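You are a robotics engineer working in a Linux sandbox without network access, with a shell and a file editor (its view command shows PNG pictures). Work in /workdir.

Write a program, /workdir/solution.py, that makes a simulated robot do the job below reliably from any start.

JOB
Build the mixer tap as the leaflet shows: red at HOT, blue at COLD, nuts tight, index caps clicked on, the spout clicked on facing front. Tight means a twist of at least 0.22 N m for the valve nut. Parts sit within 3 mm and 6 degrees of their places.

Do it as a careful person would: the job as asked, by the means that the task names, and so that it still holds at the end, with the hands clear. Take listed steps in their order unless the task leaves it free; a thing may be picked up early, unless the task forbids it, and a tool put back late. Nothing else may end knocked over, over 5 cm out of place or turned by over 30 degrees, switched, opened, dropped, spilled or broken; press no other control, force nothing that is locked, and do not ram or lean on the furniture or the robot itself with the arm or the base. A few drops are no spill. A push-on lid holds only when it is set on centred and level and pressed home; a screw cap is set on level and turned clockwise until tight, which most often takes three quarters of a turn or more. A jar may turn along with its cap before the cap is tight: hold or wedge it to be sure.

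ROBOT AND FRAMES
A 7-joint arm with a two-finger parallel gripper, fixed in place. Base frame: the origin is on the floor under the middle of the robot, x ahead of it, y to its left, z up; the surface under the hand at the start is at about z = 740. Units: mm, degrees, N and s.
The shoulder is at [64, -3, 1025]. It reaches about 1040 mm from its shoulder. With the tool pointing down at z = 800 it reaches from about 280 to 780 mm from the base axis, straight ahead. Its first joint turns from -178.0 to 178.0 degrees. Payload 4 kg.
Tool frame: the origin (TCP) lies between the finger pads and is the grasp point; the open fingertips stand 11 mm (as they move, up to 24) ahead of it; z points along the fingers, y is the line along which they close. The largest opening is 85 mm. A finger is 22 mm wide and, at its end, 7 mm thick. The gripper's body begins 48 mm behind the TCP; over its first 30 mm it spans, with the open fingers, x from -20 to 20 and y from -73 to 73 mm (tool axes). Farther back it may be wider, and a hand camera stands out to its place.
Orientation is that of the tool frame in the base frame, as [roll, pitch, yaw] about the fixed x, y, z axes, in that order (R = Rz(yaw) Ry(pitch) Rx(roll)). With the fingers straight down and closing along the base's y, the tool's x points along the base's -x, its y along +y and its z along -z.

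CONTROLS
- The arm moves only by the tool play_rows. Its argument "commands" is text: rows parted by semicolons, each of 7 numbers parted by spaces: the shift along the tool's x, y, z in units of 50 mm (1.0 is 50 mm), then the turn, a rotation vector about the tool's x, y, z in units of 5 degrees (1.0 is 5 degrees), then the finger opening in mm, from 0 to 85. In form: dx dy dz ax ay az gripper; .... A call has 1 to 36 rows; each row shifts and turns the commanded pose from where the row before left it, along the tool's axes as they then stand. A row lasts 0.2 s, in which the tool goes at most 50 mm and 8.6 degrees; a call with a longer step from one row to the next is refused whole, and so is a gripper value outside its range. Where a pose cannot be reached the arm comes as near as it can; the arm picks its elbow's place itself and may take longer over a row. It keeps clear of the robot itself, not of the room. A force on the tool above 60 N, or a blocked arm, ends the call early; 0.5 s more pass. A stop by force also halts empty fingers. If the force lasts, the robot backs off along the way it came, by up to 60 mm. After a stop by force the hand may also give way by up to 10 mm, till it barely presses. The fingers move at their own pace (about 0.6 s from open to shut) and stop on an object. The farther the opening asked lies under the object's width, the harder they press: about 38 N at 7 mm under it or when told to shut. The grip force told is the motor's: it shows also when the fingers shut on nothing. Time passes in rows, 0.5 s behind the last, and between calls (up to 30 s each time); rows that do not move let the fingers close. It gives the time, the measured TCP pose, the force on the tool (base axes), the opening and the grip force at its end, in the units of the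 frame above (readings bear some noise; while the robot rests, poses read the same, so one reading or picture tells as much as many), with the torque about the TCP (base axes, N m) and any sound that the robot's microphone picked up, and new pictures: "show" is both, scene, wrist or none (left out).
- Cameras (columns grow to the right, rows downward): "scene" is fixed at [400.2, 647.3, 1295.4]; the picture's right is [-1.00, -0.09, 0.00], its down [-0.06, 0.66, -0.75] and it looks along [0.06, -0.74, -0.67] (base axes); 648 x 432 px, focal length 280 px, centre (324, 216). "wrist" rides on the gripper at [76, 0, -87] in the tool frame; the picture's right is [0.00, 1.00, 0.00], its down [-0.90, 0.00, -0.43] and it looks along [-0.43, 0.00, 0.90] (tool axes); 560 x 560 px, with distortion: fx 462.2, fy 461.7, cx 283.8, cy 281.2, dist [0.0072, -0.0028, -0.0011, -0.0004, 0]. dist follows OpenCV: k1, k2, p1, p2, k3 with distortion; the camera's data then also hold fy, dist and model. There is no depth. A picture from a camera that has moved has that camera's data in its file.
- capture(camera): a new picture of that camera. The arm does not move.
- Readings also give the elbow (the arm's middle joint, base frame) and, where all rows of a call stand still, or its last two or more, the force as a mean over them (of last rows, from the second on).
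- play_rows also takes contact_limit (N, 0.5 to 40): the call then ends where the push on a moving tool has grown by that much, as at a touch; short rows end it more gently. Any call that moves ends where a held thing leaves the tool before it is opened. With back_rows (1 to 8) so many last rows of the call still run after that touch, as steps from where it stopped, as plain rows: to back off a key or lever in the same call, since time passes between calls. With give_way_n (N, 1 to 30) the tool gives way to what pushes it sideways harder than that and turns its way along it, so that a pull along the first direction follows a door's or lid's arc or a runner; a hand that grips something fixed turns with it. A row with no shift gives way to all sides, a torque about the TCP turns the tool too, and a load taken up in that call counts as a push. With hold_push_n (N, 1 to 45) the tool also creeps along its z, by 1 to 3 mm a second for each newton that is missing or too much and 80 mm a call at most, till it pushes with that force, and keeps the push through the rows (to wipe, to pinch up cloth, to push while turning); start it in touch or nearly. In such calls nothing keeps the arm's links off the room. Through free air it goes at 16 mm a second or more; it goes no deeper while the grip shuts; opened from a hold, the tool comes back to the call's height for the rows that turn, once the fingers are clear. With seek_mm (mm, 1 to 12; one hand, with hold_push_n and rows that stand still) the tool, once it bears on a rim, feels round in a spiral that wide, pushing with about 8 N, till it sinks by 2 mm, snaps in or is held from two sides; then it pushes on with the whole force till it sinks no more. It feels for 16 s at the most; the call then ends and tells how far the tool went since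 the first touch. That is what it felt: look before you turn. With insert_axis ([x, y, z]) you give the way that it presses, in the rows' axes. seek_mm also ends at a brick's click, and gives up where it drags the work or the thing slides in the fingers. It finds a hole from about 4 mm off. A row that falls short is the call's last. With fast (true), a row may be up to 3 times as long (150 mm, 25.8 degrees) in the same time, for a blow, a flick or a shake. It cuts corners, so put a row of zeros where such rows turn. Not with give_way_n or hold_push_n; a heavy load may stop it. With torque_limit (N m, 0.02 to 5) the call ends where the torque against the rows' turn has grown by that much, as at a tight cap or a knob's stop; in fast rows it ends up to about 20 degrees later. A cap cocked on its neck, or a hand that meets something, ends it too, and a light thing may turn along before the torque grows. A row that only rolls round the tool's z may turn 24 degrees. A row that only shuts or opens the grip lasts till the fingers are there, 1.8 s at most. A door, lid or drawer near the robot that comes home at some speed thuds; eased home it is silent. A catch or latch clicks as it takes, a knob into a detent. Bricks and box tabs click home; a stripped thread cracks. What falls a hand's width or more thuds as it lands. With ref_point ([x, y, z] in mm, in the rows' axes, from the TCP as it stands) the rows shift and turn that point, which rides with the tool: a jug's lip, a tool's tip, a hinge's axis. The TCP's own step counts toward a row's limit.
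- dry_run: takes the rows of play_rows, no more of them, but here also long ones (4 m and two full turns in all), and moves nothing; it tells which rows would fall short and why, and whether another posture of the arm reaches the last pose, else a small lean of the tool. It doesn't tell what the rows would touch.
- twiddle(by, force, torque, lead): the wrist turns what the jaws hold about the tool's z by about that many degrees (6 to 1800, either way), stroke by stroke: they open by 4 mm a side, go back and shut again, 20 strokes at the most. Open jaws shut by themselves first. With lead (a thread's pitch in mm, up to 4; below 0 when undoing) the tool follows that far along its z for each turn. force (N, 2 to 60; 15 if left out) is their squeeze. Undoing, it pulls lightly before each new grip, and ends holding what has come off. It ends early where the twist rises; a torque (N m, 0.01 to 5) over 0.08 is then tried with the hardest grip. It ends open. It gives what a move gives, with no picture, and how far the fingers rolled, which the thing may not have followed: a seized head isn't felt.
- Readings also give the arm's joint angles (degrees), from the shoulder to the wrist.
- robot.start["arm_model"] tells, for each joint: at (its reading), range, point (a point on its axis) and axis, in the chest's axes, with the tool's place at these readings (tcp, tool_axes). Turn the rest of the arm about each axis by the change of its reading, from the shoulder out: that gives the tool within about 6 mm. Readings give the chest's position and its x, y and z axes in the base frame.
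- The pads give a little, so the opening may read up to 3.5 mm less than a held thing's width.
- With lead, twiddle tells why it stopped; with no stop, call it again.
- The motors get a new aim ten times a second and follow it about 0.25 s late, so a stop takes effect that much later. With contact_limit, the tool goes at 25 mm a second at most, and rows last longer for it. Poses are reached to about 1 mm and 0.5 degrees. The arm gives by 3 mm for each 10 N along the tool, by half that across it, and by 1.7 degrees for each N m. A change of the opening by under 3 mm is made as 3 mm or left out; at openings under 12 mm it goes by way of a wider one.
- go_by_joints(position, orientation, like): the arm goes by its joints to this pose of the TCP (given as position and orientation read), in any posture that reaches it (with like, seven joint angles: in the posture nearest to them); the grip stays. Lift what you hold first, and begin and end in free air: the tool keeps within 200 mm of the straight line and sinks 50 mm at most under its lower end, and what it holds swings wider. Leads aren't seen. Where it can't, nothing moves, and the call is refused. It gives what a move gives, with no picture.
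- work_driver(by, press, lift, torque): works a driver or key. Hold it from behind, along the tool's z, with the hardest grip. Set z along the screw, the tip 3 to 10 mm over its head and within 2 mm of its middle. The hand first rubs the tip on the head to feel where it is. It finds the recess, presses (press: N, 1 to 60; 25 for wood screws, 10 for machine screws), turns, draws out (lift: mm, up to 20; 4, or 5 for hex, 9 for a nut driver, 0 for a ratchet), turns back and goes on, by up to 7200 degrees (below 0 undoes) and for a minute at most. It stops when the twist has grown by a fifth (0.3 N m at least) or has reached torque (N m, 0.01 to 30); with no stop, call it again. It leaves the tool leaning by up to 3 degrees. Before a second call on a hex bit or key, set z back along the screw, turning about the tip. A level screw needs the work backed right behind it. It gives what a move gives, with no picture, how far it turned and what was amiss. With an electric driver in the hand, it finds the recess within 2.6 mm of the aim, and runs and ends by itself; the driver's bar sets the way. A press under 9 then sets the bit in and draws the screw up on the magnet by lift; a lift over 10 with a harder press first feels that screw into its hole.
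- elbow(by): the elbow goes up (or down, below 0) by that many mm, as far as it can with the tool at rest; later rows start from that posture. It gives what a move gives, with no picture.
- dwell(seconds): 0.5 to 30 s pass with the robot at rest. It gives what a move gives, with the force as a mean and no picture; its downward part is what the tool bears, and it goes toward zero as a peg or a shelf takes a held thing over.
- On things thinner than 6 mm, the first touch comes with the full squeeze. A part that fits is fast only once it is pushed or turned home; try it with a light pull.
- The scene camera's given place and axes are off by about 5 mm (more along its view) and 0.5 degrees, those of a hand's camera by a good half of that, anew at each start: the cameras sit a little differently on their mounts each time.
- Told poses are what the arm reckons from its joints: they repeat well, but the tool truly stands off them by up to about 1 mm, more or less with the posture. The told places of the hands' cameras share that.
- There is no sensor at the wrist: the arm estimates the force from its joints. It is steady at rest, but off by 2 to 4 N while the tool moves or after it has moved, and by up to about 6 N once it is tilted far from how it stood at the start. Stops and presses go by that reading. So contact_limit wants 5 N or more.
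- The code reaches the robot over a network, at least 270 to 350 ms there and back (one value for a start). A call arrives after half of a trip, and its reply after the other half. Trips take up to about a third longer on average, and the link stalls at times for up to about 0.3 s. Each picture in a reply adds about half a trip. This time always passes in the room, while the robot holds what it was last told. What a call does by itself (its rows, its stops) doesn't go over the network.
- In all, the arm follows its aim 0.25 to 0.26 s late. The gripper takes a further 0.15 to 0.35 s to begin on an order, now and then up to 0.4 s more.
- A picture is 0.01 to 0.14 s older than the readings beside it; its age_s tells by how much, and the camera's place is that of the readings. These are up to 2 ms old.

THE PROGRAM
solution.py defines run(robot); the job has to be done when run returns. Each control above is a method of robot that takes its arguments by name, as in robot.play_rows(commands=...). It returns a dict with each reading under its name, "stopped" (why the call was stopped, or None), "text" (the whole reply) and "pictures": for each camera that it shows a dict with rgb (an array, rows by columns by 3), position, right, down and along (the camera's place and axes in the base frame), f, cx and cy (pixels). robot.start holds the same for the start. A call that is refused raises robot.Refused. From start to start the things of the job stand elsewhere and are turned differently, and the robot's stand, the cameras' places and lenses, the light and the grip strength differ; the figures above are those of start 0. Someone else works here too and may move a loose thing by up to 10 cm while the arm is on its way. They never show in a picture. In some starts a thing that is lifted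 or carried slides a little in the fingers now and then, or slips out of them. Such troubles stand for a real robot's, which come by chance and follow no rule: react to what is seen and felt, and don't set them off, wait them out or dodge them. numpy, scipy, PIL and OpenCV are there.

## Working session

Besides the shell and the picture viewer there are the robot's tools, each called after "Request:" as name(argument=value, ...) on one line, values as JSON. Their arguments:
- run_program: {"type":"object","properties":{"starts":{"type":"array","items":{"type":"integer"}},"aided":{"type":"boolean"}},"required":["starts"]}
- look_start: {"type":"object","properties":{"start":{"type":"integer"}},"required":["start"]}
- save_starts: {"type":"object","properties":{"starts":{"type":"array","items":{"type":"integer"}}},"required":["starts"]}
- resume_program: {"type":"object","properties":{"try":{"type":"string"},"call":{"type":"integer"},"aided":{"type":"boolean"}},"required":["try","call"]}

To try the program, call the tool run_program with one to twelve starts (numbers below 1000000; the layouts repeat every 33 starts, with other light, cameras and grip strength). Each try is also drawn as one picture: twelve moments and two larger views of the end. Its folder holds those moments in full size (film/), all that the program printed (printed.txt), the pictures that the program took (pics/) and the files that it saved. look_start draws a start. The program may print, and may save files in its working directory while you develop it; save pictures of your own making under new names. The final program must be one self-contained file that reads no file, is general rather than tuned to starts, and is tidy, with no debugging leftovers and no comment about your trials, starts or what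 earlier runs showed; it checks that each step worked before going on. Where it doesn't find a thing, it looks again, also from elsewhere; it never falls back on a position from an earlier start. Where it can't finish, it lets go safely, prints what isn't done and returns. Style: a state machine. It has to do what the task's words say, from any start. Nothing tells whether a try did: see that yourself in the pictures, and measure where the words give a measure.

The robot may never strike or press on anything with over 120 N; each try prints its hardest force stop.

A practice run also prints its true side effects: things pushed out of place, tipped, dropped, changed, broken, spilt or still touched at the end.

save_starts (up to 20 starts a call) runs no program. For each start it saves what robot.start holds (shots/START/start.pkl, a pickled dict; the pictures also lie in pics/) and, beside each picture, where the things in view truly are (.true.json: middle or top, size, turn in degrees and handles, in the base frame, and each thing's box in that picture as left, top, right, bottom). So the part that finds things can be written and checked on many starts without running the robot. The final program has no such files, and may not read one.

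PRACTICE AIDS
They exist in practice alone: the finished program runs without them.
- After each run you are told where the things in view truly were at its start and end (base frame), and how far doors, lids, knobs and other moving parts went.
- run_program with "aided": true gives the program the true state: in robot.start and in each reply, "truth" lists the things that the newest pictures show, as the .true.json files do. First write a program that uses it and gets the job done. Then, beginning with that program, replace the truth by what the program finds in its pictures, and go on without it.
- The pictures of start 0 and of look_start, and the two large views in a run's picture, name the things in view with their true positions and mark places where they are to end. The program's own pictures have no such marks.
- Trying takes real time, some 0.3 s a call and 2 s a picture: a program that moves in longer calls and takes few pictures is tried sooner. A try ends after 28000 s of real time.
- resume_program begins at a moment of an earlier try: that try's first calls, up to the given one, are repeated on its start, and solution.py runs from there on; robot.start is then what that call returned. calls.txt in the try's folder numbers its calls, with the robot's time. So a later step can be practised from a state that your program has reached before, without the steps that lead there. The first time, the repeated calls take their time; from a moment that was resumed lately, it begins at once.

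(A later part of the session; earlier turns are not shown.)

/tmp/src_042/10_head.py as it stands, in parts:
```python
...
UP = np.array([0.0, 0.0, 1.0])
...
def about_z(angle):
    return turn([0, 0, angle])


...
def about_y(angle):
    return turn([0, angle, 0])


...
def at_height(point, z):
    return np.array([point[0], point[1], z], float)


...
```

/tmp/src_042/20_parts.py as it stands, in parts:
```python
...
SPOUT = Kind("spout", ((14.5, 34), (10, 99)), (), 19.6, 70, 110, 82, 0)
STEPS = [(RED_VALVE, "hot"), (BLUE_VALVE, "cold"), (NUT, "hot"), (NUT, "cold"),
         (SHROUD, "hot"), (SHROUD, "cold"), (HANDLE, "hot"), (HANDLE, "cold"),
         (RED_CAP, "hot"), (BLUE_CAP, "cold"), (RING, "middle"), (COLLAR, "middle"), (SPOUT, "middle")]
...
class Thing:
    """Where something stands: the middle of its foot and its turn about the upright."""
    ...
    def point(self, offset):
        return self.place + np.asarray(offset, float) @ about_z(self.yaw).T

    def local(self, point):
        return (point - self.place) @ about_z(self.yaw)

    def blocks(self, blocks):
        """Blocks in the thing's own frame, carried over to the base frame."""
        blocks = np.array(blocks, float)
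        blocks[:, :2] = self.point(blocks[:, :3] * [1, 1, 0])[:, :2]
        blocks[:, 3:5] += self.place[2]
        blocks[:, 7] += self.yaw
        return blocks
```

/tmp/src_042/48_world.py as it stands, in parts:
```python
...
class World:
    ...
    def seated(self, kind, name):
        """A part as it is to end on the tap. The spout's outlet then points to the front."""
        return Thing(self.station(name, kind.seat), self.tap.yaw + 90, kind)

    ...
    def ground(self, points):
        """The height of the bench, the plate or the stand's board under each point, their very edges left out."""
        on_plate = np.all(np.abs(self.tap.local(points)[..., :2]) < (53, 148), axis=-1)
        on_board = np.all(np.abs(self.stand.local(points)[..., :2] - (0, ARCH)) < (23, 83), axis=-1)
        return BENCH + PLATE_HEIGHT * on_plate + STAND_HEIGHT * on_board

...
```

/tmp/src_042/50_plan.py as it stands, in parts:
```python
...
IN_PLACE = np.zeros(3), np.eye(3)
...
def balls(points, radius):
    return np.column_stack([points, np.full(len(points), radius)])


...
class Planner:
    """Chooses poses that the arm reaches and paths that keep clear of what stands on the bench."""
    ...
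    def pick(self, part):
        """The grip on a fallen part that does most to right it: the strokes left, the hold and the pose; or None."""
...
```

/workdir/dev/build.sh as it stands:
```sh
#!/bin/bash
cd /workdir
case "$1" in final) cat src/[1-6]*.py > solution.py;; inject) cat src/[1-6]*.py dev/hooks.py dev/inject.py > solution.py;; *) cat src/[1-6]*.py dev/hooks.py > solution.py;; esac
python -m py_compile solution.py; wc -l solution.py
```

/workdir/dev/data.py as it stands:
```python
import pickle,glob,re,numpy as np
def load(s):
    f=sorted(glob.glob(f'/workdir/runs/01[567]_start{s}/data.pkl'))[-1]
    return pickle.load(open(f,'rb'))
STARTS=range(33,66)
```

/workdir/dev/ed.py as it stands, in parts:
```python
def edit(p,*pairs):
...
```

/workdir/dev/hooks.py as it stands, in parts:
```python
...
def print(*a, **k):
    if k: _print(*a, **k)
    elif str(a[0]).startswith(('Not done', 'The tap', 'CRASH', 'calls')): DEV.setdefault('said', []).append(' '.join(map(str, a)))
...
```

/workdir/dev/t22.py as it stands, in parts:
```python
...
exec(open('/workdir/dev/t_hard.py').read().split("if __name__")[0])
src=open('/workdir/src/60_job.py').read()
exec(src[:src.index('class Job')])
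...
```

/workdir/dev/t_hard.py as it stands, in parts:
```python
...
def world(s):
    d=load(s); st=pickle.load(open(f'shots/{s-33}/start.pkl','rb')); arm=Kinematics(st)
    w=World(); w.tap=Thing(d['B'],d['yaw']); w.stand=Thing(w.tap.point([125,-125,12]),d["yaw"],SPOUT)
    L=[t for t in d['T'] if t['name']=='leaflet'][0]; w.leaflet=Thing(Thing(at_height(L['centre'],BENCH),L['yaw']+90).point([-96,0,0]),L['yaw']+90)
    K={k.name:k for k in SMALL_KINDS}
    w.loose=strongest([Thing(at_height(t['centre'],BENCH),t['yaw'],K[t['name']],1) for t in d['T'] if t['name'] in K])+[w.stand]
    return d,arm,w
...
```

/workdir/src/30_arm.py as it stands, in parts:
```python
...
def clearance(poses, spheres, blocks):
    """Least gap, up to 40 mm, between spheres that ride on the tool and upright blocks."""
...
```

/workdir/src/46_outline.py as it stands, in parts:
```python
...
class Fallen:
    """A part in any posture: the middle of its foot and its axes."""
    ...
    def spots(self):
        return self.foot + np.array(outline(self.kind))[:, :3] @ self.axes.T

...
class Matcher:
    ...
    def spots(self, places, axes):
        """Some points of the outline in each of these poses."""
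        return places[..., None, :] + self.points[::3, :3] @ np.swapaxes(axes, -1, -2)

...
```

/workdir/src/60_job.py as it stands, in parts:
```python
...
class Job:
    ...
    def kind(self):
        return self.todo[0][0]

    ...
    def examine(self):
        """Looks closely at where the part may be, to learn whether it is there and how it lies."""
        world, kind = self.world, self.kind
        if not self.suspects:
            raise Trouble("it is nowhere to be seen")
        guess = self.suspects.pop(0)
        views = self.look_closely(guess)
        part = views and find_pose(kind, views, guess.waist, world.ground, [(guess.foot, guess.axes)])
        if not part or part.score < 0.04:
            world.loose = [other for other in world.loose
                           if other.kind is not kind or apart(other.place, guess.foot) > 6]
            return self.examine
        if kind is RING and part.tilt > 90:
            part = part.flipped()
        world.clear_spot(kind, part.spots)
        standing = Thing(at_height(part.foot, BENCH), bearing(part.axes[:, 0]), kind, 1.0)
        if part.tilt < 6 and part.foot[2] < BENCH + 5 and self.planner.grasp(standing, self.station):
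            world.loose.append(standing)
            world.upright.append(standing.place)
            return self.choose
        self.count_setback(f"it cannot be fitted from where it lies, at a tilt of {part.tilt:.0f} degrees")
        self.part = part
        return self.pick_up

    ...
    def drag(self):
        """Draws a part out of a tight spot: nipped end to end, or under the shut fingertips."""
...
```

```bash
cd /workdir; cat src/40_eye.py src/45_find.py
```

```text
# ---------------------------------------------------------------- pictures

EDGE_FLOOR = 0.035      # a change of log brightness per mm below which an edge counts for little


class View:
    """A picture of the hand camera, with the lens's distortion taken out and the fingers masked."""

    def __init__(self, picture, pose, gap, mount):
        self.lens = np.array([[picture["f"], 0, picture["cx"]],
                              [0, picture.get("fy", picture["f"]), picture["cy"]], [0, 0, 1]])
        rgb = np.asarray(picture["rgb"], np.float32)
        self.size = rgb.shape[1::-1]
        maps = cv2.initUndistortRectifyMap(self.lens, np.array(picture.get("dist", [0.0] * 5), float),
                                           None, self.lens, self.size, cv2.CV_32FC1)
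        rgb = cv2.remap(rgb, *maps, cv2.INTER_CUBIC, borderMode=cv2.BORDER_REPLICATE)
        self.light = np.log(cv2.GaussianBlur(np.maximum(rgb, 0), (0, 0), 0.7) + 20)
        u, _, v = np.linalg.svd(np.array([picture[k] for k in ("right", "down", "along")], float))
        self.told = np.array(picture["position"], float), u @ v
        self.remount(mount)
        self.clear = np.zeros(rgb.shape[:2], np.uint8)
        self.clear[3:-3, 3:-3] = 1
        spheres = hand_spheres(gap)
        for side in (-1, 1):
            finger = spheres[(side * spheres[:, 1] > 0) & (spheres[:, 2] > -52)]
            corners = finger[:, None, :3] + finger[:, None, 3:] * np.vstack([np.eye(3), -np.eye(3)])
            self.hide(corners.reshape(-1, 3) @ pose[1].T + pose[0], 27)

    def remount(self, mount):
        """Corrects the told camera pose by a shift and a turn in the camera's own axes."""
        self.position = self.told[0] + mount[:3] @ self.told[1]
        self.axes = turn(mount[3:]) @ self.told[1]

    def project(self, points):
        local = (points - self.position) @ (self.lens @ self.axes).T
        return local[..., :2] / np.maximum(local[..., 2:], 1.0)

    def sample(self, image, pixels):
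        """The image's values at the pixels; zero outside the picture."""
        flat = pixels.reshape(-1, 2).astype(np.float32)
        padded = np.resize(flat, (-(-len(flat) // 1024), 1024, 2))
        values = cv2.remap(image, padded, None, cv2.INTER_LINEAR)
        return values.reshape(-1, *image.shape[2:])[:len(flat)].reshape(pixels.shape[:-1] + image.shape[2:])

    def hide(self, points, margin=7):
        """Masks the outline of a convex body."""
        hull = cv2.convexHull(np.clip(self.project(points), -3000, 3000).round().astype(np.int32))
        cv2.fillConvexPoly(self.clear, hull, 0)
        cv2.polylines(self.clear, [hull], True, 0, margin)

    def middle(self):
        """The point of the bench in the middle of the picture."""
        return self.position + self.axes[2] * (BENCH - self.position[2]) / self.axes[2, 2]

    def level(self, image, centre, half):
        """The image on the level plane through `centre`: a square of 1 mm cells, x along its rows."""
        corner = centre - [half, half, 0] - self.position
        to_picture = self.lens @ self.axes @ np.column_stack([[1, 0, 0], [0, 1, 0], corner])
        return cv2.warpPerspective(image, to_picture, (2 * half + 1,) * 2,
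                                   flags=cv2.INTER_LINEAR | cv2.WARP_INVERSE_MAP)


def edge_field(light, clear, floor):
    """Edge directions as cosine and sine of the doubled angle, weighted up to 1 whatever their contrast."""
    dx, dy = (cv2.Sobel(light, cv2.CV_32F, *order, scale=1 / 8) for order in ((1, 0), (0, 1)))
    xx, yy, xy = (cv2.transform(a * b, np.ones((1, 3))) for a, b in ((dx, dx), (dy, dy), (dx, dy)))
    strongest = cv2.dilate(xx + yy, np.ones((5, 5), np.uint8))
    weight = clear / (np.sqrt((xx + yy) * strongest) + floor ** 2)
    return (xx - yy) * weight, 2 * xy * weight


class Patch:
    """A square of the bench in one view. It scores where level circles lie, whatever their contrast."""

    def __init__(self, view, centre, half):
        self.view, self.centre, self.half = view, at_height(centre, BENCH), int(half)
        pixels_per_mm = view.lens[0, 0] / np.linalg.norm(self.centre - view.position)
        self.light = cv2.GaussianBlur(view.light, (0, 0), max(0.3, 0.45 * (pixels_per_mm - 1)))
        self.levels = {}

    def at(self, offset):
        """Edges, colours and the unmasked cells on a shifted level."""
        key = tuple(np.round(offset, 1))
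        if key not in self.levels:
            light = self.view.level(self.light, self.centre + offset, self.half)
            clear = self.view.level(self.view.clear, self.centre + offset, self.half)
            clear = cv2.erode(clear, np.ones((3, 3), np.uint8))
            self.levels[key] = *edge_field(light, clear, EDGE_FLOOR), light, clear
        return self.levels[key]

    @staticmethod
    def ring(inner, outer):
        """Weights that sum to 1 over a ring, and the angle of each cell."""
        n = int(outer + 2)
        y, x = np.mgrid[-n:n + 1, -n:n + 1]
        weight = np.clip(np.minimum(np.hypot(x, y) - inner, outer - np.hypot(x, y)) + 1, 0, 1)
        return weight / weight.sum(), np.arctan2(y, x)

    @staticmethod
    def match(image, kernel):
        return cv2.filter2D(image.astype(np.float32), -1, kernel, borderType=cv2.BORDER_CONSTANT)

    def rim(self, offset, radius):
        cosine, sine = self.at(offset)[:2]
        weight, angle = self.ring(radius, radius)
        return self.match(cosine, weight * np.cos(2 * angle)) + self.match(sine, weight * np.sin(2 * angle))

    def rims(self, rims, yaw=0.0):
        """Mean score of rims (x, y, height, radius) of a thing that is turned by yaw."""
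        scores = [self.rim(about_z(yaw) @ rim[:3], rim[3]) for rim in np.array(rims, float)]
        return np.mean([(score + cv2.dilate(score, np.ones((3, 3), np.uint8))) / 2 for score in scores], axis=0)

    def tint(self, colour, height, inner, outer):
        """The share of a ring that has this colour."""
        light, clear = self.at([0, 0, height])[2:]
        return self.match(tinted(light, colour) * clear, self.ring(inner, outer)[0])

    def spokes(self, height, inner, outer):
        """How strongly four spokes show; a complex score whose phase is four times their direction."""
        cosine, sine = self.at([0, 0, height])[:2]
        weight, angle = self.ring(inner, outer)
        total = 0
        for part, wave in ((1, np.cos(4 * angle)), (1j, np.sin(4 * angle))):
            total = total - part * (self.match(cosine, weight * wave * np.cos(2 * angle))
                                    + self.match(sine, weight * wave * np.sin(2 * angle)))
        return total

    def peaks(self, score, least):
        """(score, cell, place on the bench) of the local maxima, best first."""
        rows, columns = np.nonzero((score >= least) & (score == cv2.dilate(score, np.ones((15, 15), np.uint8))))
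        found = [(float(score[r, c]), (r, c), self.centre + [c - self.half, r - self.half, 0])
                 for r, c in zip(rows, columns)]
        return sorted(found, key=lambda peak: -peak[0])


def tinted(light, colour):
    """How surely each pixel is red or blue, from 0 to 1."""
    red, green, blue = np.moveaxis(light, -1, 0)
    excess = red - 2 * green + blue - 0.15 if colour == "red" else blue - red - 0.1
    if colour == "red":
        excess = np.minimum(excess, red - green - 0.15)
    return np.clip(excess / 0.15, 0, 1)


def rim_points(rims):
    """Points round rims (x, y, height, radius), and the outward direction at each."""
    points, outward = [], []
    for x, y, height, radius in rims:
        angles = np.linspace(0, 2 * np.pi, int(np.clip(4 * radius, 24, 64)), endpoint=False)
        outward.append(np.column_stack([np.cos(angles), np.sin(angles), 0 * angles]))
        points.append([x, y, height] + radius * outward[-1])
    return np.vstack(points), np.vstack(outward)


def find_edges(view, points, outward, reach):
    """The strongest edge within `reach` mm across a rim at each point: its pixel, normal and weight."""
    pixels = view.project(points)
    tangent = view.project(points + np.cross(UP, outward)) - pixels
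    normal = unit(tangent[:, ::-1] * [1, -1])
    scale = view.lens[0, 0] / np.linalg.norm(points.mean(0) - view.position)
    steps = np.arange(-1, 1.01, 1 / 12) * (max(reach * scale, 1.5) + 0.5)
    across = pixels[:, None] + steps[:, None] * normal[:, None]

    def slope(direction):
        ahead, behind = (view.sample(view.light, across + k * direction[:, None]) for k in (0.7, -0.7))
        return np.sum((ahead - behind) ** 2, axis=-1)

    strength = np.sqrt(np.maximum(slope(normal) - slope(unit(tangent)), 0))
    best = np.clip(strength.argmax(1), 1, len(steps) - 2)
    before, peak, after = (strength[np.arange(len(best)), best + k] for k in (-1, 0, 1))
    shift = steps[best] + (steps[1] - steps[0]) * np.clip(
        (before - after) / np.minimum(2 * (before - 2 * peak + after), -1e-6), -1, 1)
    seen = view.sample(view.clear, across).min(1) * (peak >= np.maximum(before, after))
    return pixels + shift[:, None] * normal, normal, seen * np.clip(peak / 0.15, 0, 1) ** 2


def adjust(views, model, guess, spread, reaches=(3.0, 1.5, 1.0, 0.7)):
    """Fits parameters so that a model's rims lie on the edges in the views.

    model(parameters, view) gives the rims' points and outward directions; `spread` says how far
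    each parameter may be off its guess. Returns them and the share of the points that found an edge.
    """
    guess, spread = np.array(guess, float), np.array(spread, float)
    best = guess
    for reach in reaches:
        edges = [find_edges(view, *model(best, view), reach) for view in views]

        def misses(parameters):
            return [np.sum((view.project(model(parameters, view)[0]) - pixels) * normal, axis=1)
                    for view, (pixels, normal, _) in zip(views, edges)]

        weights = np.concatenate([weight for _, _, weight in edges])
        best = least_squares(lambda x: np.r_[np.concatenate(misses(x)) * weights, 0.3 * (x - guess) / spread],
                             best, loss="cauchy", f_scale=0.4 + 0.3 * reach, x_scale=spread, max_nfev=8).x
    return best, float(np.mean(weights * (np.abs(np.concatenate(misses(best))) < 1.2)))


# ---------------------------------------------------------------- finding things in pictures

SURE = 0.42     # least score of a sighting


def part_scores(patch, kind, foot=0.0):
    """How well each cell of a patch shows a part of this kind standing upright: 0 to 1."""
    cues = [patch.rims([rim]) for rim in kind.level_rims(foot)]
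    top = foot + kind.rims[0][0]
    if kind is HANDLE:
        cues = [(cues[0] + cues[1]) / 2, np.minimum(6 * np.abs(patch.spokes(foot + ARM_HEIGHT, 14, 24)), 1)]
    elif kind in (RED_VALVE, BLUE_VALVE):
        cues.append(np.minimum(1.4 * patch.tint(kind.colour, top, 6.5, 9.5), 1))
    elif kind.colour:
        cues.append(patch.tint(kind.colour, top, 0, 6) ** 3 * (1 - 4 * patch.tint(kind.colour, top, 11.5, 13)))
    else:
        cues = [cues[0] * (0.6 + 0.4 * cues[1])]
    return np.prod(np.maximum(cues, 0), axis=0) ** (1 / len(cues))


def strongest(things):
    """Of things that claim the same spot, only the best seen is kept."""
    kept = []
    for thing in sorted(things, key=lambda t: -t.score):
        if all(apart(thing.place, k.place) > 0.75 * (thing.kind.shape[0][0] + k.kind.shape[0][0]) for k in kept):
            kept.append(thing)
    return kept


def find_parts(view, half):
    """The small parts that stand on the bench in a view, each to about a millimetre."""
    patch = Patch(view, view.middle(), half)
    found = strongest([Thing(place, 0.0, kind, score) for kind in SMALL_KINDS
                       for score, _, place in patch.peaks(part_scores(patch, kind), SURE)])
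    for part in found:
        if part.kind is HANDLE:
            part.yaw = handle_yaw(view, part.place)
    return found


def find_again(view, part):
    """The part near where it was, measured on its rims, or None. Here a faint sight of it is enough."""
    patch = Patch(view, part.place, 55)
    for _, _, place in patch.peaks(part_scores(patch, part.kind), 0.55 * SURE):
        if apart(place, part.place) < 20:
            place = locate(view, Thing(place), part.kind.level_rims())
            return Thing(place, handle_yaw(view, place) if part.kind is HANDLE else 0.0)
    return None


def handle_yaw(view, foot):
    spokes = Patch(view, foot, 30).spokes(foot[2] - BENCH + ARM_HEIGHT, 14, 24)
    return float(np.degrees(np.angle(spokes[30, 30])) / 4)


def locate(view, thing, rims, spread=(3, 3, 0.01)):
    """The thing's place, refined on its rims."""
    points, outward = rim_points(rims)
    points, outward = thing.point(points), outward @ about_z(thing.yaw).T
    return thing.place + adjust([view], lambda x, _: (points + x, outward), np.zeros(3), spread)[0]


def find_sockets(view):
    patch = Patch(view, view.middle(), 340)
    return [place for _, _, place in patch.peaks(patch.rims(SOCKET_RIMS), 0.45)[:4]]


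def plate_between(first, second):
    """The plate that two sockets would stand on, its front towards the robot."""
    middle, across = (first + second) / 2, bearing(first - second) + 90
    return Thing(middle, wrap(across - bearing(middle), 180) + bearing(middle))


def hot_side(view, tap):
    """The side of the red label (+1 left, -1 right), or None if the two labels do not show."""
    for hot in (1, -1):
        shares = []
        for colour, side in (("red", hot), ("blue", -hot)):
            label = tap.point([(LABEL[0] + x, side * SOCKET_Y + y, LABEL[1])
                               for x in range(-8, 9, 2) for y in range(-18, 19, 2)])
            shares.append(tinted(view.sample(view.light, view.project(label)), colour).mean())
        if np.mean(shares) > 0.17:
            return hot
    return None


def find_leaflet(views, tap):
    """The middle of the leaflet's lower edge and the way it leans, or None. Paper is greyer than wood."""
    front = tap.point([(x, y, 0) for x in range(-200, -70, 10) for y in range(-200, 201, 10)])
    maps = []
    for view in views:
        warmth = cv2.blur(view.light[..., 0] - view.light[..., 2], (5, 5))
        maps.append((warmth, view.project(front)))
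    wood = np.median(np.concatenate([view.sample(warmth, pixels)[view.sample(view.clear, pixels) > 0]
                                     for view, (warmth, pixels) in zip(views, maps)]))
    paper = [np.clip((wood - 0.14 - warmth) / 0.06, -1, 1) * view.clear for view, (warmth, _) in zip(views, maps)]
    half = LEAFLET_WIDTH / 2
    outline = ([((LEAFLET_SLOPE * 15, y, 15), (-15, y, 0)) for y in np.linspace(15 - half, half - 15, 12)]
               + [((LEAFLET_SLOPE * z, side * (half - 12), z), (LEAFLET_SLOPE * z, side * (half + 12), z))
                  for side in (-1, 1) for z in (15, 40, 65, 90)])
    inside, outside = np.array(outline, float).transpose(1, 0, 2)

    def best_fit(xs, ys, yaws):
        places = tap.point([(x, y, 0) for x in xs for y in ys])
        fits = []
        for yaw in yaws:
            within, without = (places[:, None] + points @ about_z(yaw).T for points in (inside, outside))
            score = sum((view.sample(image, view.project(within)) - view.sample(image, view.project(without)))
                        .mean(1) for view, image in zip(views, paper))
            near = score >= score.max() - 0.03
            fits.append(Thing(places[near].mean(0), yaw, score=score.max()))
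        return max(fits, key=lambda thing: thing.score)

    rough = best_fit(np.arange(0, 420, 14), np.arange(-600, 601, 14), tap.yaw + np.arange(-30, 31, 4))
    x, y, _ = tap.local(rough.place)
    steps = np.arange(-21, 22, 3)
    leaflet = best_fit(x + steps, y + steps, rough.yaw + np.arange(-4, 4.1, 1))
    return leaflet if leaflet.score > 1 else None


def fit_camera(views, tap):
    """Fits the camera's mount and the tap's place together. Returns the mount, the tap and the fit's share."""
    points, outward = rim_points(BODY_RIMS)

    def model(x, view):
        view.remount(x[4:])
        rotation = about_z(x[3])
        return points @ rotation.T + x[:3], outward @ rotation.T

    x, share = adjust(views, model, [*tap.place, tap.yaw] + [0] * 6, [3, 3, 1, 1, 3, 3, 3, 0.3, 0.3, 0.3],
                      (7, 6, 5, 4, 3, 2, 1.5, 1, 0.7))
    return x[4:], Thing(x[:3], x[3]), share
```

```bash
cd /workdir; cat dev/t_hard.py; cat dev/ed.py; cat dev/s2.sh; grep -n "EXAMINE\|PICK_UP\|DRAG\|SETBACK\|fallen\|TRUE\|INJECT" runs/043_start177/log.txt | tail -30 | cut -c1-220
```

```text
import sys,time,glob; sys.path.insert(0,'dev')
exec(''.join(open(f).read() for f in sorted(glob.glob('src/[1-5]*.py'))))
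from data import *
def world(s):
    d=load(s); st=pickle.load(open(f'shots/{s-33}/start.pkl','rb')); arm=Kinematics(st)
    w=World(); w.tap=Thing(d['B'],d['yaw']); w.stand=Thing(w.tap.point([125,-125,12]),d["yaw"],SPOUT)
    L=[t for t in d['T'] if t['name']=='leaflet'][0]; w.leaflet=Thing(Thing(at_height(L['centre'],BENCH),L['yaw']+90).point([-96,0,0]),L['yaw']+90)
    K={k.name:k for k in SMALL_KINDS}
    w.loose=strongest([Thing(at_height(t['centre'],BENCH),t['yaw'],K[t['name']],1) for t in d['T'] if t['name'] in K])+[w.stand]
    return d,arm,w
if __name__=='__main__':
  for s in (44,57,41):
    d,arm,w=world(s)
    print(s,'tap',w.tap.place.round(),w.tap.yaw,'stand',w.stand.place.round(),'leaflet',w.leaflet.place.round(),round(w.leaflet.yaw))
    for p in w.loose: print('   ',p.kind.name,p.place.round(),round(p.yaw))
def edit(p,*pairs):
    p='/workdir/'+p; s=open(p).read()
    for a,b in pairs:
        if isinstance(a,tuple):
            i=s.index(a[0]); j=s.index(a[1],i) if a[1] else len(s); s=s[:i]+b+s[j:]
        else:
            assert s.count(a)==1,(a,s.count(a)); s=s.replace(a,b)
    open(p,'w').write(s)
#!/bin/bash
for d in /workdir/runs/$1*; do echo "== $(basename $d)"; grep -hE "^(COUNT_SETBACK|Traceback)|seek_mm|out of reach, a" $d/log.txt | sed 's/COUNT_SETBACK //; s/it cannot be fitted from where it lies, at a tilt of/@/; s/ degrees//; s/it was let go/DROP/; s/it slipped out of the fingers/SLIP/; s/.*seek_mm.: \([0-9]*\).*/SEEK \1/; s/.*out of reach, a.*/SHORT/; s/\(valve\|index\|cross\|bearing\) \(nut\|shroud\|cap\|handle\|ring\)/\2/; s/ middle//' | cut -c1-90 | uniq -c | awk '{if($1==1)$1=""; $1=$1; printf "%s |", $0}'; echo; done
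1156:SETBACK blue index cap cold the fingers cannot get at it
1157:COUNT_SETBACK blue index cap cold the fingers cannot get at it
1199:EXAMINE blue index cap cold
1215:COUNT_SETBACK blue index cap cold it cannot be fitted from where it lies, at a tilt of 180 degrees
1216:PICK_UP blue index cap cold
1217:   fallen [637.4, -55.2, 747.3] axis [-0.0, -0.0, -1.0] S 0.20
1218:DRAG blue index cap cold
1219:SETBACK blue index cap cold the fingers cannot get at it
1220:COUNT_SETBACK blue index cap cold the fingers cannot get at it
1262:EXAMINE blue index cap cold
1278:COUNT_SETBACK blue index cap cold it cannot be fitted from where it lies, at a tilt of 180 degrees
1279:PICK_UP blue index cap cold
1280:   fallen [637.3, -55.0, 747.2] axis [-0.0, -0.0, -1.0] S 0.20
1281:DRAG blue index cap cold
1282:SETBACK blue index cap cold the fingers cannot get at it
1283:COUNT_SETBACK blue index cap cold the fingers cannot get at it
1343:EXAMINE blue index cap cold
1359:COUNT_SETBACK blue index cap cold it cannot be fitted from where it lies, at a tilt of 180 degrees
1360:PICK_UP blue index cap cold
1361:   fallen [637.6, -55.1, 746.9] axis [-0.0, 0.0, -1.0] S 0.20
1362:DRAG blue index cap cold
1363:SETBACK blue index cap cold the fingers cannot get at it
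1364:COUNT_SETBACK blue index cap cold the fingers cannot get at it
1406:EXAMINE blue index cap cold
1422:COUNT_SETBACK blue index cap cold it cannot be fitted from where it lies, at a tilt of 180 degrees
1423:PICK_UP blue index cap cold
1424:   fallen [637.5, -54.9, 747.2] axis [-0.0, -0.0, -1.0] S 0.21
1425:DRAG blue index cap cold
1426:SETBACK blue index cap cold the fingers cannot get at it
1427:COUNT_SETBACK blue index cap cold the fingers cannot get at it
```

```bash
cd /workdir; export OMP_NUM_THREADS=1 OPENBLAS_NUM_THREADS=1; cat > dev/t46.py <<'E'
import sys; A=sys.argv[1:]; sys.argv=sys.argv[:1]
__name__='x'; exec(open('/workdir/dev/t_hard.py').read())
lay,step,tilt=map(int,A[:3]); d,arm,w=world(33+lay); kind=STEPS[step][0]
for k,st in STEPS[:step]:
    w.fitted.append(w.seated(k,st)); w.loose.remove(next(p for p in w.loose if p.kind is k))
w.loose.remove(next(p for p in w.loose if p.kind is kind))
if len(A)>3: w.stand=Thing(w.tap.point([125,125,12]),d['yaw']+180,SPOUT); w.loose[-1]=w.stand
P=Planner(arm,w); print(kind.name,'tap',w.tap.place.round(),w.tap.yaw,'leaflet',w.tap.local(w.leaflet.place).round())
t0=time.time()
for x in (170,130,112,90,78,66,42,28,-28,-42,-68):
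    s=''
    for y in range(200,-201,-25):
        axes=about_z(37*x+y)@about_y(tilt); f=Fallen(kind,np.zeros(3),axes); p=w.tap.point([x,y,0]); p[2]=w.ground(p)
        f.foot=p-at_height(f.waist,f.spots[:,2].min())
        if clearance([IN_PLACE],balls(f.spots+UP,0),w.blocks())<=0: s+='#'; continue
        s+='p' if P.pick(f) else 'd' if P.drag(f) else 'X'
    print('%4d'%x,s,flush=True)
print(time.time()-t0)
E
(timeout 550 python dev/t46.py 12 9 180 > /tmp/o1 2>&1 &  timeout 550 python dev/t46.py 12 9 90 > /tmp/o2 2>&1; wait); cat /tmp/o1 /tmp/o2
```

```text
blue index cap tap [550.  20. 740.] 0.0 leaflet [199. 209.   0.]
 170 ppppppppdpppppppp
 130 ppppppp###XXX##pp
 112 ppppppp##XddX##pp
  90 ppppppppdXXXddppp
  78 ppppppppppddddppp
  66 ppppppppdXXdddppp
  42 pp#ppppppddpdp#pp
  28 pp#p##Xd#XX##p#pp
 -28 pp#p##pd#dp##p#pp
 -42 pp#ppppppppppp#pp
 -68 ppppppppppppppppp
420.77859473228455
blue index cap tap [550.  20. 740.] 0.0 leaflet [199. 209.   0.]
 170 pppppppppdXXXdppp
 130 ppppppp##XXX###pp
 112 ppppppp##XddX##pp
  90 ppppppppd#dddd#pp
  78 pppppppdppddddppp
  66 pp##ppp#ddXdddppp
  42 pp#ppppddddpdp#pp
  28 pp#p##dd#Xd##d#pp
 -28 pp#p##dd#pp##p#pp
 -42 pp#ppddpdppppp#pp
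 -68 ppppdddpppddddppp
130.49302554130554
```

```bash
cd /workdir; python - <<'E'
exec(open('/workdir/dev/ed.py').read())
edit('src/60_job.py',
("""        if not part or part.score < 0.04:
""","""        if not part or part.score < max(0.04 - 0.003 * self.setbacks, 0.005):
"""))
E
dev/build.sh
```

```text
2145 solution.py
```

Request:
run_program(starts=[310,311,312,313,314,315,316,317,318,319])

```text
start 310: the program ran to its end; ended at 2592 s after 938 calls; force stops 0; side effects: none; picture: runs/044_start310/film.png
truly, at the start (base frame, mm): red valve middle [697.0, -103.0, 771.0], turned -102.0 degrees; valve shroud middle [497.0, -24.0, 753.0], turned 23.0 degrees; cross handle middle [761.0, 54.0, 750.0], turned 4.0 degrees; blue valve middle [435.0, -377.0, 771.0], turned 129.0 degrees; valve shroud middle [452.0, -236.0, 753.0], turned -63.0 degrees; cross handle middle [688.0, -535.0, 750.0], turned -164.0 degrees; bearing ring middle [769.0, 150.0, 744.0], turned 6.0 degrees; spout collar middle [786.0, -572.0, 747.0], turned -68.0 degrees; valve nut middle [622.0, -14.0, 748.0], turned -126.0 degrees; red index cap middle [662.0, 71.0, 747.0], turned -65.0 degrees; valve nut middle [519.0, -463.0, 748.0], turned 20.0 degrees; blue index cap middle [619.0, -436.0, 747.0], turned 37.0 degrees; swan neck spout middle [725.0, -296.0, 838.0], turned 180.0 degrees
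truly, at the end (base frame, mm): valve shroud middle [600.0, -139.0, 813.0], turned -6.0 degrees; cross handle middle [600.0, -139.0, 836.0], turned 0.0 degrees; valve shroud middle [601.0, -320.0, 813.0], turned -75.0 degrees; cross handle middle [600.0, -320.0, 836.0], turned -90.0 degrees; spout collar middle [600.0, -230.0, 815.0], turned -27.0 degrees; red index cap middle [600.0, -140.0, 855.0], turned -86.0 degrees; blue index cap middle [600.0, -320.0, 855.0], turned -167.0 degrees; swan neck spout middle [541.0, -230.0, 908.0], turned -90.0 degrees
calls 937 sim 2591.9 real 1476 0 calls 937 sim 2591.9 real 1476

start 311: the program ran to its end; ended at 1182 s after 455 calls; force stops 0; side effects: none; picture: runs/044_start311/film.png
truly, at the start (base frame, mm): red valve middle [730.0, -13.0, 771.0], turned 60.0 degrees; valve shroud middle [461.0, 236.0, 753.0], turned 126.0 degrees; cross handle middle [513.0, 100.0, 750.0], turned -70.0 degrees; blue valve middle [495.0, -109.0, 771.0], turned -52.0 degrees; valve shroud middle [547.0, -490.0, 753.0], turned 149.0 degrees; cross handle middle [475.0, -276.0, 750.0], turned -38.0 degrees; bearing ring middle [620.0, 248.0, 744.0], turned 46.0 degrees; spout collar middle [660.0, -355.0, 747.0], turned 20.0 degrees; valve nut middle [713.0, 168.0, 748.0], turned 113.0 degrees; red index cap middle [431.0, 72.0, 747.0], turned -59.0 degrees; valve nut middle [594.0, -280.0, 748.0], turned -120.0 degrees; blue index cap middle [583.0, -368.0, 747.0], turned -99.0 degrees; swan neck spout middle [725.0, -146.0, 838.0], turned 180.0 degrees
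truly, at the end (base frame, mm): valve shroud middle [600.0, -170.0, 813.0], turned 65.0 degrees; cross handle middle [601.0, 10.0, 836.0], turned 0.0 degrees; valve shroud middle [600.0, 10.0, 813.0], turned -138.0 degrees; cross handle middle [600.0, -170.0, 836.0], turned -90.0 degrees; spout collar middle [600.0, -80.0, 815.0], turned -5.0 degrees; red index cap middle [600.0, 10.0, 855.0], turned -68.0 degrees; blue index cap middle [599.0, -170.0, 855.0], turned -83.0 degrees; swan neck spout middle [541.0, -80.0, 908.0], turned -90.0 degrees
calls 455 sim 1182.0 real 724 0 calls 455 sim 1182.0 real 724

start 312: the program ran to its end; ended at 1223 s after 454 calls; force stops 0; side effects: none; picture: runs/044_start312/film.png
truly, at the start (base frame, mm): red valve middle [678.0, 310.0, 771.0], turned -96.0 degrees; valve shroud middle [790.0, 146.0, 753.0], turned 146.0 degrees; cross handle middle [603.0, 296.0, 750.0], turned 109.0 degrees; blue valve middle [505.0, -46.0, 771.0], turned -42.0 degrees; valve shroud middle [486.0, -156.0, 753.0], turned 28.0 degrees; cross handle middle [592.0, -370.0, 750.0], turned 63.0 degrees; bearing ring middle [767.0, 39.0, 744.0], turned -157.0 degrees; spout collar middle [912.0, -224.0, 747.0], turned 155.0 degrees; valve nut middle [649.0, 166.0, 748.0], turned -77.0 degrees; red index cap middle [583.0, 177.0, 747.0], turned -111.0 degrees; valve nut middle [689.0, -256.0, 748.0], turned -148.0 degrees; blue index cap middle [658.0, -321.0, 747.0], turned -75.0 degrees; swan neck spout middle [775.0, -96.0, 838.0], turned 180.0 degrees
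truly, at the end (base frame, mm): valve shroud middle [650.0, -119.0, 813.0], turned 104.0 degrees; cross handle middle [651.0, 60.0, 836.0], turned 90.0 degrees; valve shroud middle [650.0, 60.0, 813.0], turned 79.0 degrees; cross handle middle [650.0, -120.0, 836.0], turned 90.0 degrees; spout collar middle [650.0, -30.0, 815.0], turned 83.0 degrees; red index cap middle [650.0, 60.0, 855.0], turned -124.0 degrees; blue index cap middle [650.0, -120.0, 855.0], turned -58.0 degrees; swan neck spout middle [591.0, -30.0, 908.0], turned -90.0 degrees
calls 454 sim 1222.5 real 745 0 calls 454 sim 1222.5 real 745

start 313: the program ran to its end; ended at 1168 s after 462 calls; force stops 0; side effects: none; picture: runs/044_start313/film.png
truly, at the start (base frame, mm): red valve middle [517.0, 289.0, 771.0], turned -18.0 degrees; valve shroud middle [728.0, 250.0, 753.0], turned -132.0 degrees; cross handle middle [714.0, 339.0, 750.0], turned -79.0 degrees; blue valve middle [864.0, -112.0, 771.0], turned 75.0 degrees; valve shroud middle [417.0, -86.0, 753.0], turned 61.0 degrees; cross handle middle [472.0, 128.0, 750.0], turned -40.0 degrees; bearing ring middle [749.0, 153.0, 744.0], turned -82.0 degrees; spout collar middle [717.0, -308.0, 747.0], turned 27.0 degrees; valve nut middle [600.0, 303.0, 748.0], turned 52.0 degrees; red index cap middle [474.0, 231.0, 747.0], turned -171.0 degrees; valve nut middle [493.0, -171.0, 748.0], turned -79.0 degrees; swan neck spout middle [725.0, 4.0, 838.0], turned 180.0 degrees
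truly, at the end (base frame, mm): valve shroud middle [601.0, -19.0, 813.0], turned 147.0 degrees; cross handle middle [600.0, -20.0, 836.0], turned 180.0 degrees; valve shroud middle [600.0, 160.0, 813.0], turned 104.0 degrees; cross handle middle [601.0, 160.0, 836.0], turned 0.0 degrees; spout collar middle [601.0, 70.0, 815.0], turned 105.0 degrees; red index cap middle [600.0, 160.0, 855.0], turned 177.0 degrees; blue index cap middle [600.0, -20.0, 855.0], turned -70.0 degrees; swan neck spout middle [541.0, 69.0, 908.0], turned -90.0 degrees
calls 462 sim 1168.2 real 724 0 calls 462 sim 1168.2 real 724

start 314: the program ran to its end; ended at 1223 s after 471 calls; force stops 0; side effects: none; picture: runs/044_start314/film.png
truly, at the start (base frame, mm): red valve middle [481.0, -88.0, 771.0], turned -162.0 degrees; valve shroud middle [441.0, -25.0, 753.0], turned 11.0 degrees; cross handle middle [556.0, 319.0, 750.0], turned 142.0 degrees; blue valve middle [650.0, -365.0, 771.0], turned 145.0 degrees; valve shroud middle [827.0, -99.0, 753.0], turned 120.0 degrees; cross handle middle [418.0, -352.0, 750.0], turned 84.0 degrees; bearing ring middle [712.0, 44.0, 744.0], turned -176.0 degrees; spout collar middle [439.0, -212.0, 747.0], turned 57.0 degrees; valve nut middle [662.0, 169.0, 748.0], turned -112.0 degrees; red index cap middle [568.0, 167.0, 747.0], turned 8.0 degrees; valve nut middle [678.0, -243.0, 748.0], turned -50.0 degrees; blue index cap middle [506.0, -240.0, 747.0], turned -58.0 degrees; swan neck spout middle [725.0, -96.0, 838.0], turned -180.0 degrees
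truly, at the end (base frame, mm): valve shroud middle [601.0, 60.0, 813.0], turned 47.0 degrees; cross handle middle [600.0, -121.0, 836.0], turned 90.0 degrees; valve shroud middle [599.0, -121.0, 813.0], turned 122.0 degrees; cross handle middle [600.0, 59.0, 836.0], turned 180.0 degrees; spout collar middle [600.0, -31.0, 815.0], turned 38.0 degrees; red index cap middle [600.0, 59.0, 855.0], turned -49.0 degrees; blue index cap middle [600.0, -120.0, 855.0], turned -42.0 degrees; swan neck spout middle [541.0, -30.0, 908.0], turned -90.0 degrees
calls 471 sim 1222.6 real 728 0 calls 471 sim 1222.6 real 728

start 315: the program ran to its end; ended at 1496 s after 583 calls; force stops 0; side effects: none; picture: runs/044_start315/film.png
truly, at the start (base frame, mm): red valve middle [568.0, 157.0, 771.0], turned 127.0 degrees; valve shroud middle [716.0, 87.0, 753.0], turned 94.0 degrees; cross handle middle [663.0, 278.0, 750.0], turned -48.0 degrees; blue valve middle [457.0, 37.0, 771.0], turned 175.0 degrees; valve shroud middle [808.0, -307.0, 753.0], turned 166.0 degrees; cross handle middle [660.0, -346.0, 750.0], turned 166.0 degrees; bearing ring middle [759.0, 349.0, 744.0], turned 172.0 degrees; spout collar middle [439.0, -298.0, 747.0], turned 145.0 degrees; valve nut middle [725.0, 171.0, 748.0], turned -108.0 degrees; red index cap middle [454.0, 174.0, 747.0], turned -101.0 degrees; valve nut middle [632.0, -257.0, 748.0], turned -110.0 degrees; blue index cap middle [523.0, -300.0, 747.0], turned -54.0 degrees; swan neck spout middle [725.0, -96.0, 838.0], turned 180.0 degrees
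truly, at the end (base frame, mm): valve shroud middle [600.0, 60.0, 813.0], turned 119.0 degrees; cross handle middle [600.0, 60.0, 836.0], turned 0.0 degrees; valve shroud middle [601.0, -119.0, 813.0], turned -158.0 degrees; cross handle middle [600.0, -120.0, 836.0], turned 180.0 degrees; spout collar middle [601.0, -30.0, 815.0], turned 132.0 degrees; red index cap middle [600.0, 60.0, 855.0], turned -118.0 degrees; blue index cap middle [600.0, -120.0, 855.0], turned -34.0 degrees; swan neck spout middle [541.0, -30.0, 908.0], turned -90.0 degrees
calls 583 sim 1495.7 real 891 0 calls 583 sim 1495.7 real 891

start 316: the program ran to its end; ended at 1230 s after 462 calls; force stops 0; side effects: none; picture: runs/044_start316/film.png
truly, at the start (base frame, mm): red valve middle [653.0, 303.0, 771.0], turned -117.0 degrees; valve shroud middle [652.0, 137.0, 753.0], turned -176.0 degrees; cross handle middle [424.0, 339.0, 750.0], turned 12.0 degrees; blue valve middle [669.0, -249.0, 771.0], turned -35.0 degrees; valve shroud middle [843.0, -95.0, 753.0], turned -79.0 degrees; cross handle middle [380.0, -213.0, 750.0], turned 144.0 degrees; bearing ring middle [444.0, 61.0, 744.0], turned 114.0 degrees; spout collar middle [828.0, 8.0, 747.0], turned 148.0 degrees; valve nut middle [670.0, 205.0, 748.0], turned -105.0 degrees; red index cap middle [512.0, 330.0, 747.0], turned -18.0 degrees; valve nut middle [652.0, -129.0, 748.0], turned -68.0 degrees; blue index cap middle [517.0, -173.0, 747.0], turned 102.0 degrees; swan neck spout middle [675.0, 4.0, 838.0], turned -180.0 degrees
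truly, at the end (base frame, mm): valve shroud middle [550.0, -19.0, 813.0], turned 16.0 degrees; cross handle middle [550.0, 161.0, 836.0], turned 0.0 degrees; valve shroud middle [551.0, 161.0, 813.0], turned -38.0 degrees; cross handle middle [550.0, -19.0, 836.0], turned 90.0 degrees; spout collar middle [549.0, 70.0, 815.0], turned -172.0 degrees; red index cap middle [550.0, 160.0, 855.0], turned -37.0 degrees; blue index cap middle [551.0, -20.0, 855.0], turned 120.0 degrees; swan neck spout middle [491.0, 70.0, 908.0], turned -90.0 degrees
calls 462 sim 1229.4 real 729 0 calls 462 sim 1229.4 real 729

start 317: the program ran to its end; ended at 1184 s after 462 calls; force stops 0; side effects: none; picture: runs/044_start317/film.png
truly, at the start (base frame, mm): red valve middle [467.0, 111.0, 771.0], turned -139.0 degrees; valve shroud middle [702.0, 397.0, 753.0], turned 34.0 degrees; cross handle middle [434.0, 506.0, 750.0], turned 119.0 degrees; blue valve middle [804.0, -28.0, 771.0], turned -127.0 degrees; valve shroud middle [426.0, -97.0, 753.0], turned 58.0 degrees; cross handle middle [650.0, -163.0, 750.0], turned 60.0 degrees; bearing ring middle [463.0, 309.0, 744.0], turned -146.0 degrees; spout collar middle [489.0, -4.0, 747.0], turned 128.0 degrees; valve nut middle [620.0, 441.0, 748.0], turned -156.0 degrees; red index cap middle [603.0, 378.0, 747.0], turned -58.0 degrees; valve nut middle [646.0, -73.0, 748.0], turned -114.0 degrees; swan neck spout middle [725.0, 104.0, 838.0], turned 180.0 degrees
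truly, at the end (base frame, mm): valve shroud middle [599.0, 79.0, 813.0], turned 24.0 degrees; cross handle middle [600.0, 259.0, 836.0], turned 90.0 degrees; valve shroud middle [600.0, 259.0, 813.0], turned 107.0 degrees; cross handle middle [600.0, 79.0, 836.0], turned 90.0 degrees; spout collar middle [601.0, 169.0, 815.0], turned 179.0 degrees; red index cap middle [600.0, 260.0, 855.0], turned -68.0 degrees; blue index cap middle [600.0, 79.0, 855.0], turned 9.0 degrees; swan neck spout middle [541.0, 170.0, 908.0], turned -90.0 degrees
calls 462 sim 1183.7 real 709 0 calls 462 sim 1183.7 real 709

start 318: the program ran to its end; ended at 1336 s after 512 calls; force stops 0; side effects: none; picture: runs/044_start318/film.png
truly, at the start (base frame, mm): red valve middle [728.0, 300.0, 771.0], turned 165.0 degrees; valve shroud middle [705.0, 226.0, 753.0], turned 118.0 degrees; cross handle middle [449.0, 105.0, 750.0], turned -62.0 degrees; blue valve middle [424.0, -133.0, 771.0], turned 35.0 degrees; valve shroud middle [813.0, 5.0, 753.0], turned 154.0 degrees; cross handle middle [548.0, -304.0, 750.0], turned 3.0 degrees; bearing ring middle [632.0, 309.0, 744.0], turned -170.0 degrees; spout collar middle [698.0, -295.0, 747.0], turned 44.0 degrees; valve nut middle [490.0, 240.0, 748.0], turned -98.0 degrees; red index cap middle [515.0, 345.0, 747.0], turned -96.0 degrees; valve nut middle [605.0, -128.0, 748.0], turned -106.0 degrees; blue index cap middle [546.0, -206.0, 747.0], turned -97.0 degrees; swan neck spout middle [725.0, 4.0, 838.0], turned -180.0 degrees
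truly, at the end (base frame, mm): valve shroud middle [600.0, 160.0, 813.0], turned 108.0 degrees; cross handle middle [600.0, -20.0, 836.0], turned -90.0 degrees; valve shroud middle [600.0, -20.0, 813.0], turned 138.0 degrees; cross handle middle [600.0, 160.0, 836.0], turned 90.0 degrees; spout collar middle [600.0, 71.0, 815.0], turned 122.0 degrees; red index cap middle [599.0, 160.0, 855.0], turned -116.0 degrees; blue index cap middle [601.0, -20.0, 855.0], turned -76.0 degrees; swan neck spout middle [541.0, 69.0, 908.0], turned -89.0 degrees
calls 512 sim 1336.0 real 813 0 calls 512 sim 1336.0 real 813

start 319: the program ran to its end; ended at 1326 s after 526 calls; force stops 0; side effects: none; picture: runs/044_start319/film.png
truly, at the start (base frame, mm): red valve middle [434.0, 25.0, 771.0], turned -114.0 degrees; valve shroud middle [701.0, 226.0, 753.0], turned 115.0 degrees; cross handle middle [719.0, 89.0, 750.0], turned -161.0 degrees; blue valve middle [555.0, -335.0, 771.0], turned -133.0 degrees; valve shroud middle [705.0, -257.0, 753.0], turned 129.0 degrees; cross handle middle [474.0, -123.0, 750.0], turned -148.0 degrees; bearing ring middle [688.0, 321.0, 744.0], turned 175.0 degrees; spout collar middle [817.0, -142.0, 747.0], turned -118.0 degrees; valve nut middle [579.0, 225.0, 748.0], turned -98.0 degrees; red index cap middle [522.0, 248.0, 747.0], turned -97.0 degrees; valve nut middle [601.0, -173.0, 748.0], turned -94.0 degrees; blue index cap middle [448.0, -247.0, 747.0], turned -106.0 degrees; swan neck spout middle [725.0, -46.0, 838.0], turned 180.0 degrees
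truly, at the end (base frame, mm): valve shroud middle [600.0, 111.0, 813.0], turned 126.0 degrees; cross handle middle [601.0, -71.0, 836.0], turned 90.0 degrees; valve shroud middle [601.0, -70.0, 813.0], turned 124.0 degrees; cross handle middle [600.0, 110.0, 836.0], turned -90.0 degrees; spout collar middle [600.0, 20.0, 815.0], turned -164.0 degrees; red index cap middle [600.0, 110.0, 855.0], turned -113.0 degrees; blue index cap middle [600.0, -70.0, 855.0], turned -81.0 degrees; swan neck spout middle [541.0, 20.0, 908.0], turned -90.0 degrees
calls 526 sim 1325.5 real 817 0 calls 526 sim 1325.5 real 817
```

```bash
cd /workdir; dev/s2.sh 044 | paste - -; grep -c "snap" runs/044*/log.txt | paste - - - -; sed -n 1,40p dev/t38.py
```

```text
== 044_start310	 shroud hot the fingers closed to 0 mm, not on it | shroud cold SLIP | handle cold @ 0 | blue cap cold SLIP | blue cap cold @ 93 | blue cap cold it is nowhere to be seen | blue cap cold @ 180 | blue cap cold SLIP | blue cap cold @ 180 | blue cap cold @ 88 | blue cap cold SLIP |
== 044_start311	
== 044_start312	
== 044_start313	
== 044_start314	 ring its top is felt +37 mm off its place |
== 044_start315	 handle cold SLIP | ring SLIP |
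== 044_start316	
== 044_start317	
== 044_start318	 nut hot the fingers closed to 0 mm, not on it |
== 044_start319	 nut hot the fingers closed to 0 mm, not on it |
runs/044_start310/log.txt:3	runs/044_start311/log.txt:3	runs/044_start312/log.txt:3	runs/044_start313/log.txt:3
runs/044_start314/log.txt:3	runs/044_start315/log.txt:3	runs/044_start316/log.txt:3	runs/044_start317/log.txt:3
runs/044_start318/log.txt:3	runs/044_start319/log.txt:3		
import glob,re,sys,numpy as np
for f in sorted(glob.glob('/workdir/runs/%s*/log.txt'%sys.argv[1])):
    s=''
    for blk in re.split(r'\n(?=[A-Z_]+ )',open(f).read()):
        if not blk.startswith('TIGHTEN'): continue
        L=blk.split('\n'); out=[]; tot=0
        yaw=lambda l: eval(re.search(r'at \[.*?\] (\[.*?\])',l).group(1))[2]
        for a,l in zip(L,L[1:]):
            if 'torque_limit' not in l: continue
            d=(yaw(a)-yaw(l)+20)%360-20; tot+=d
            out.append('%d*'%d if 'stopped' in l else '.' if d>175 else '(%d)'%d)
        s+='  %-28s=%4d'%(' '.join(out).replace('. ','.'),tot)
    print(f.split('/')[-2][-3:],s)
```

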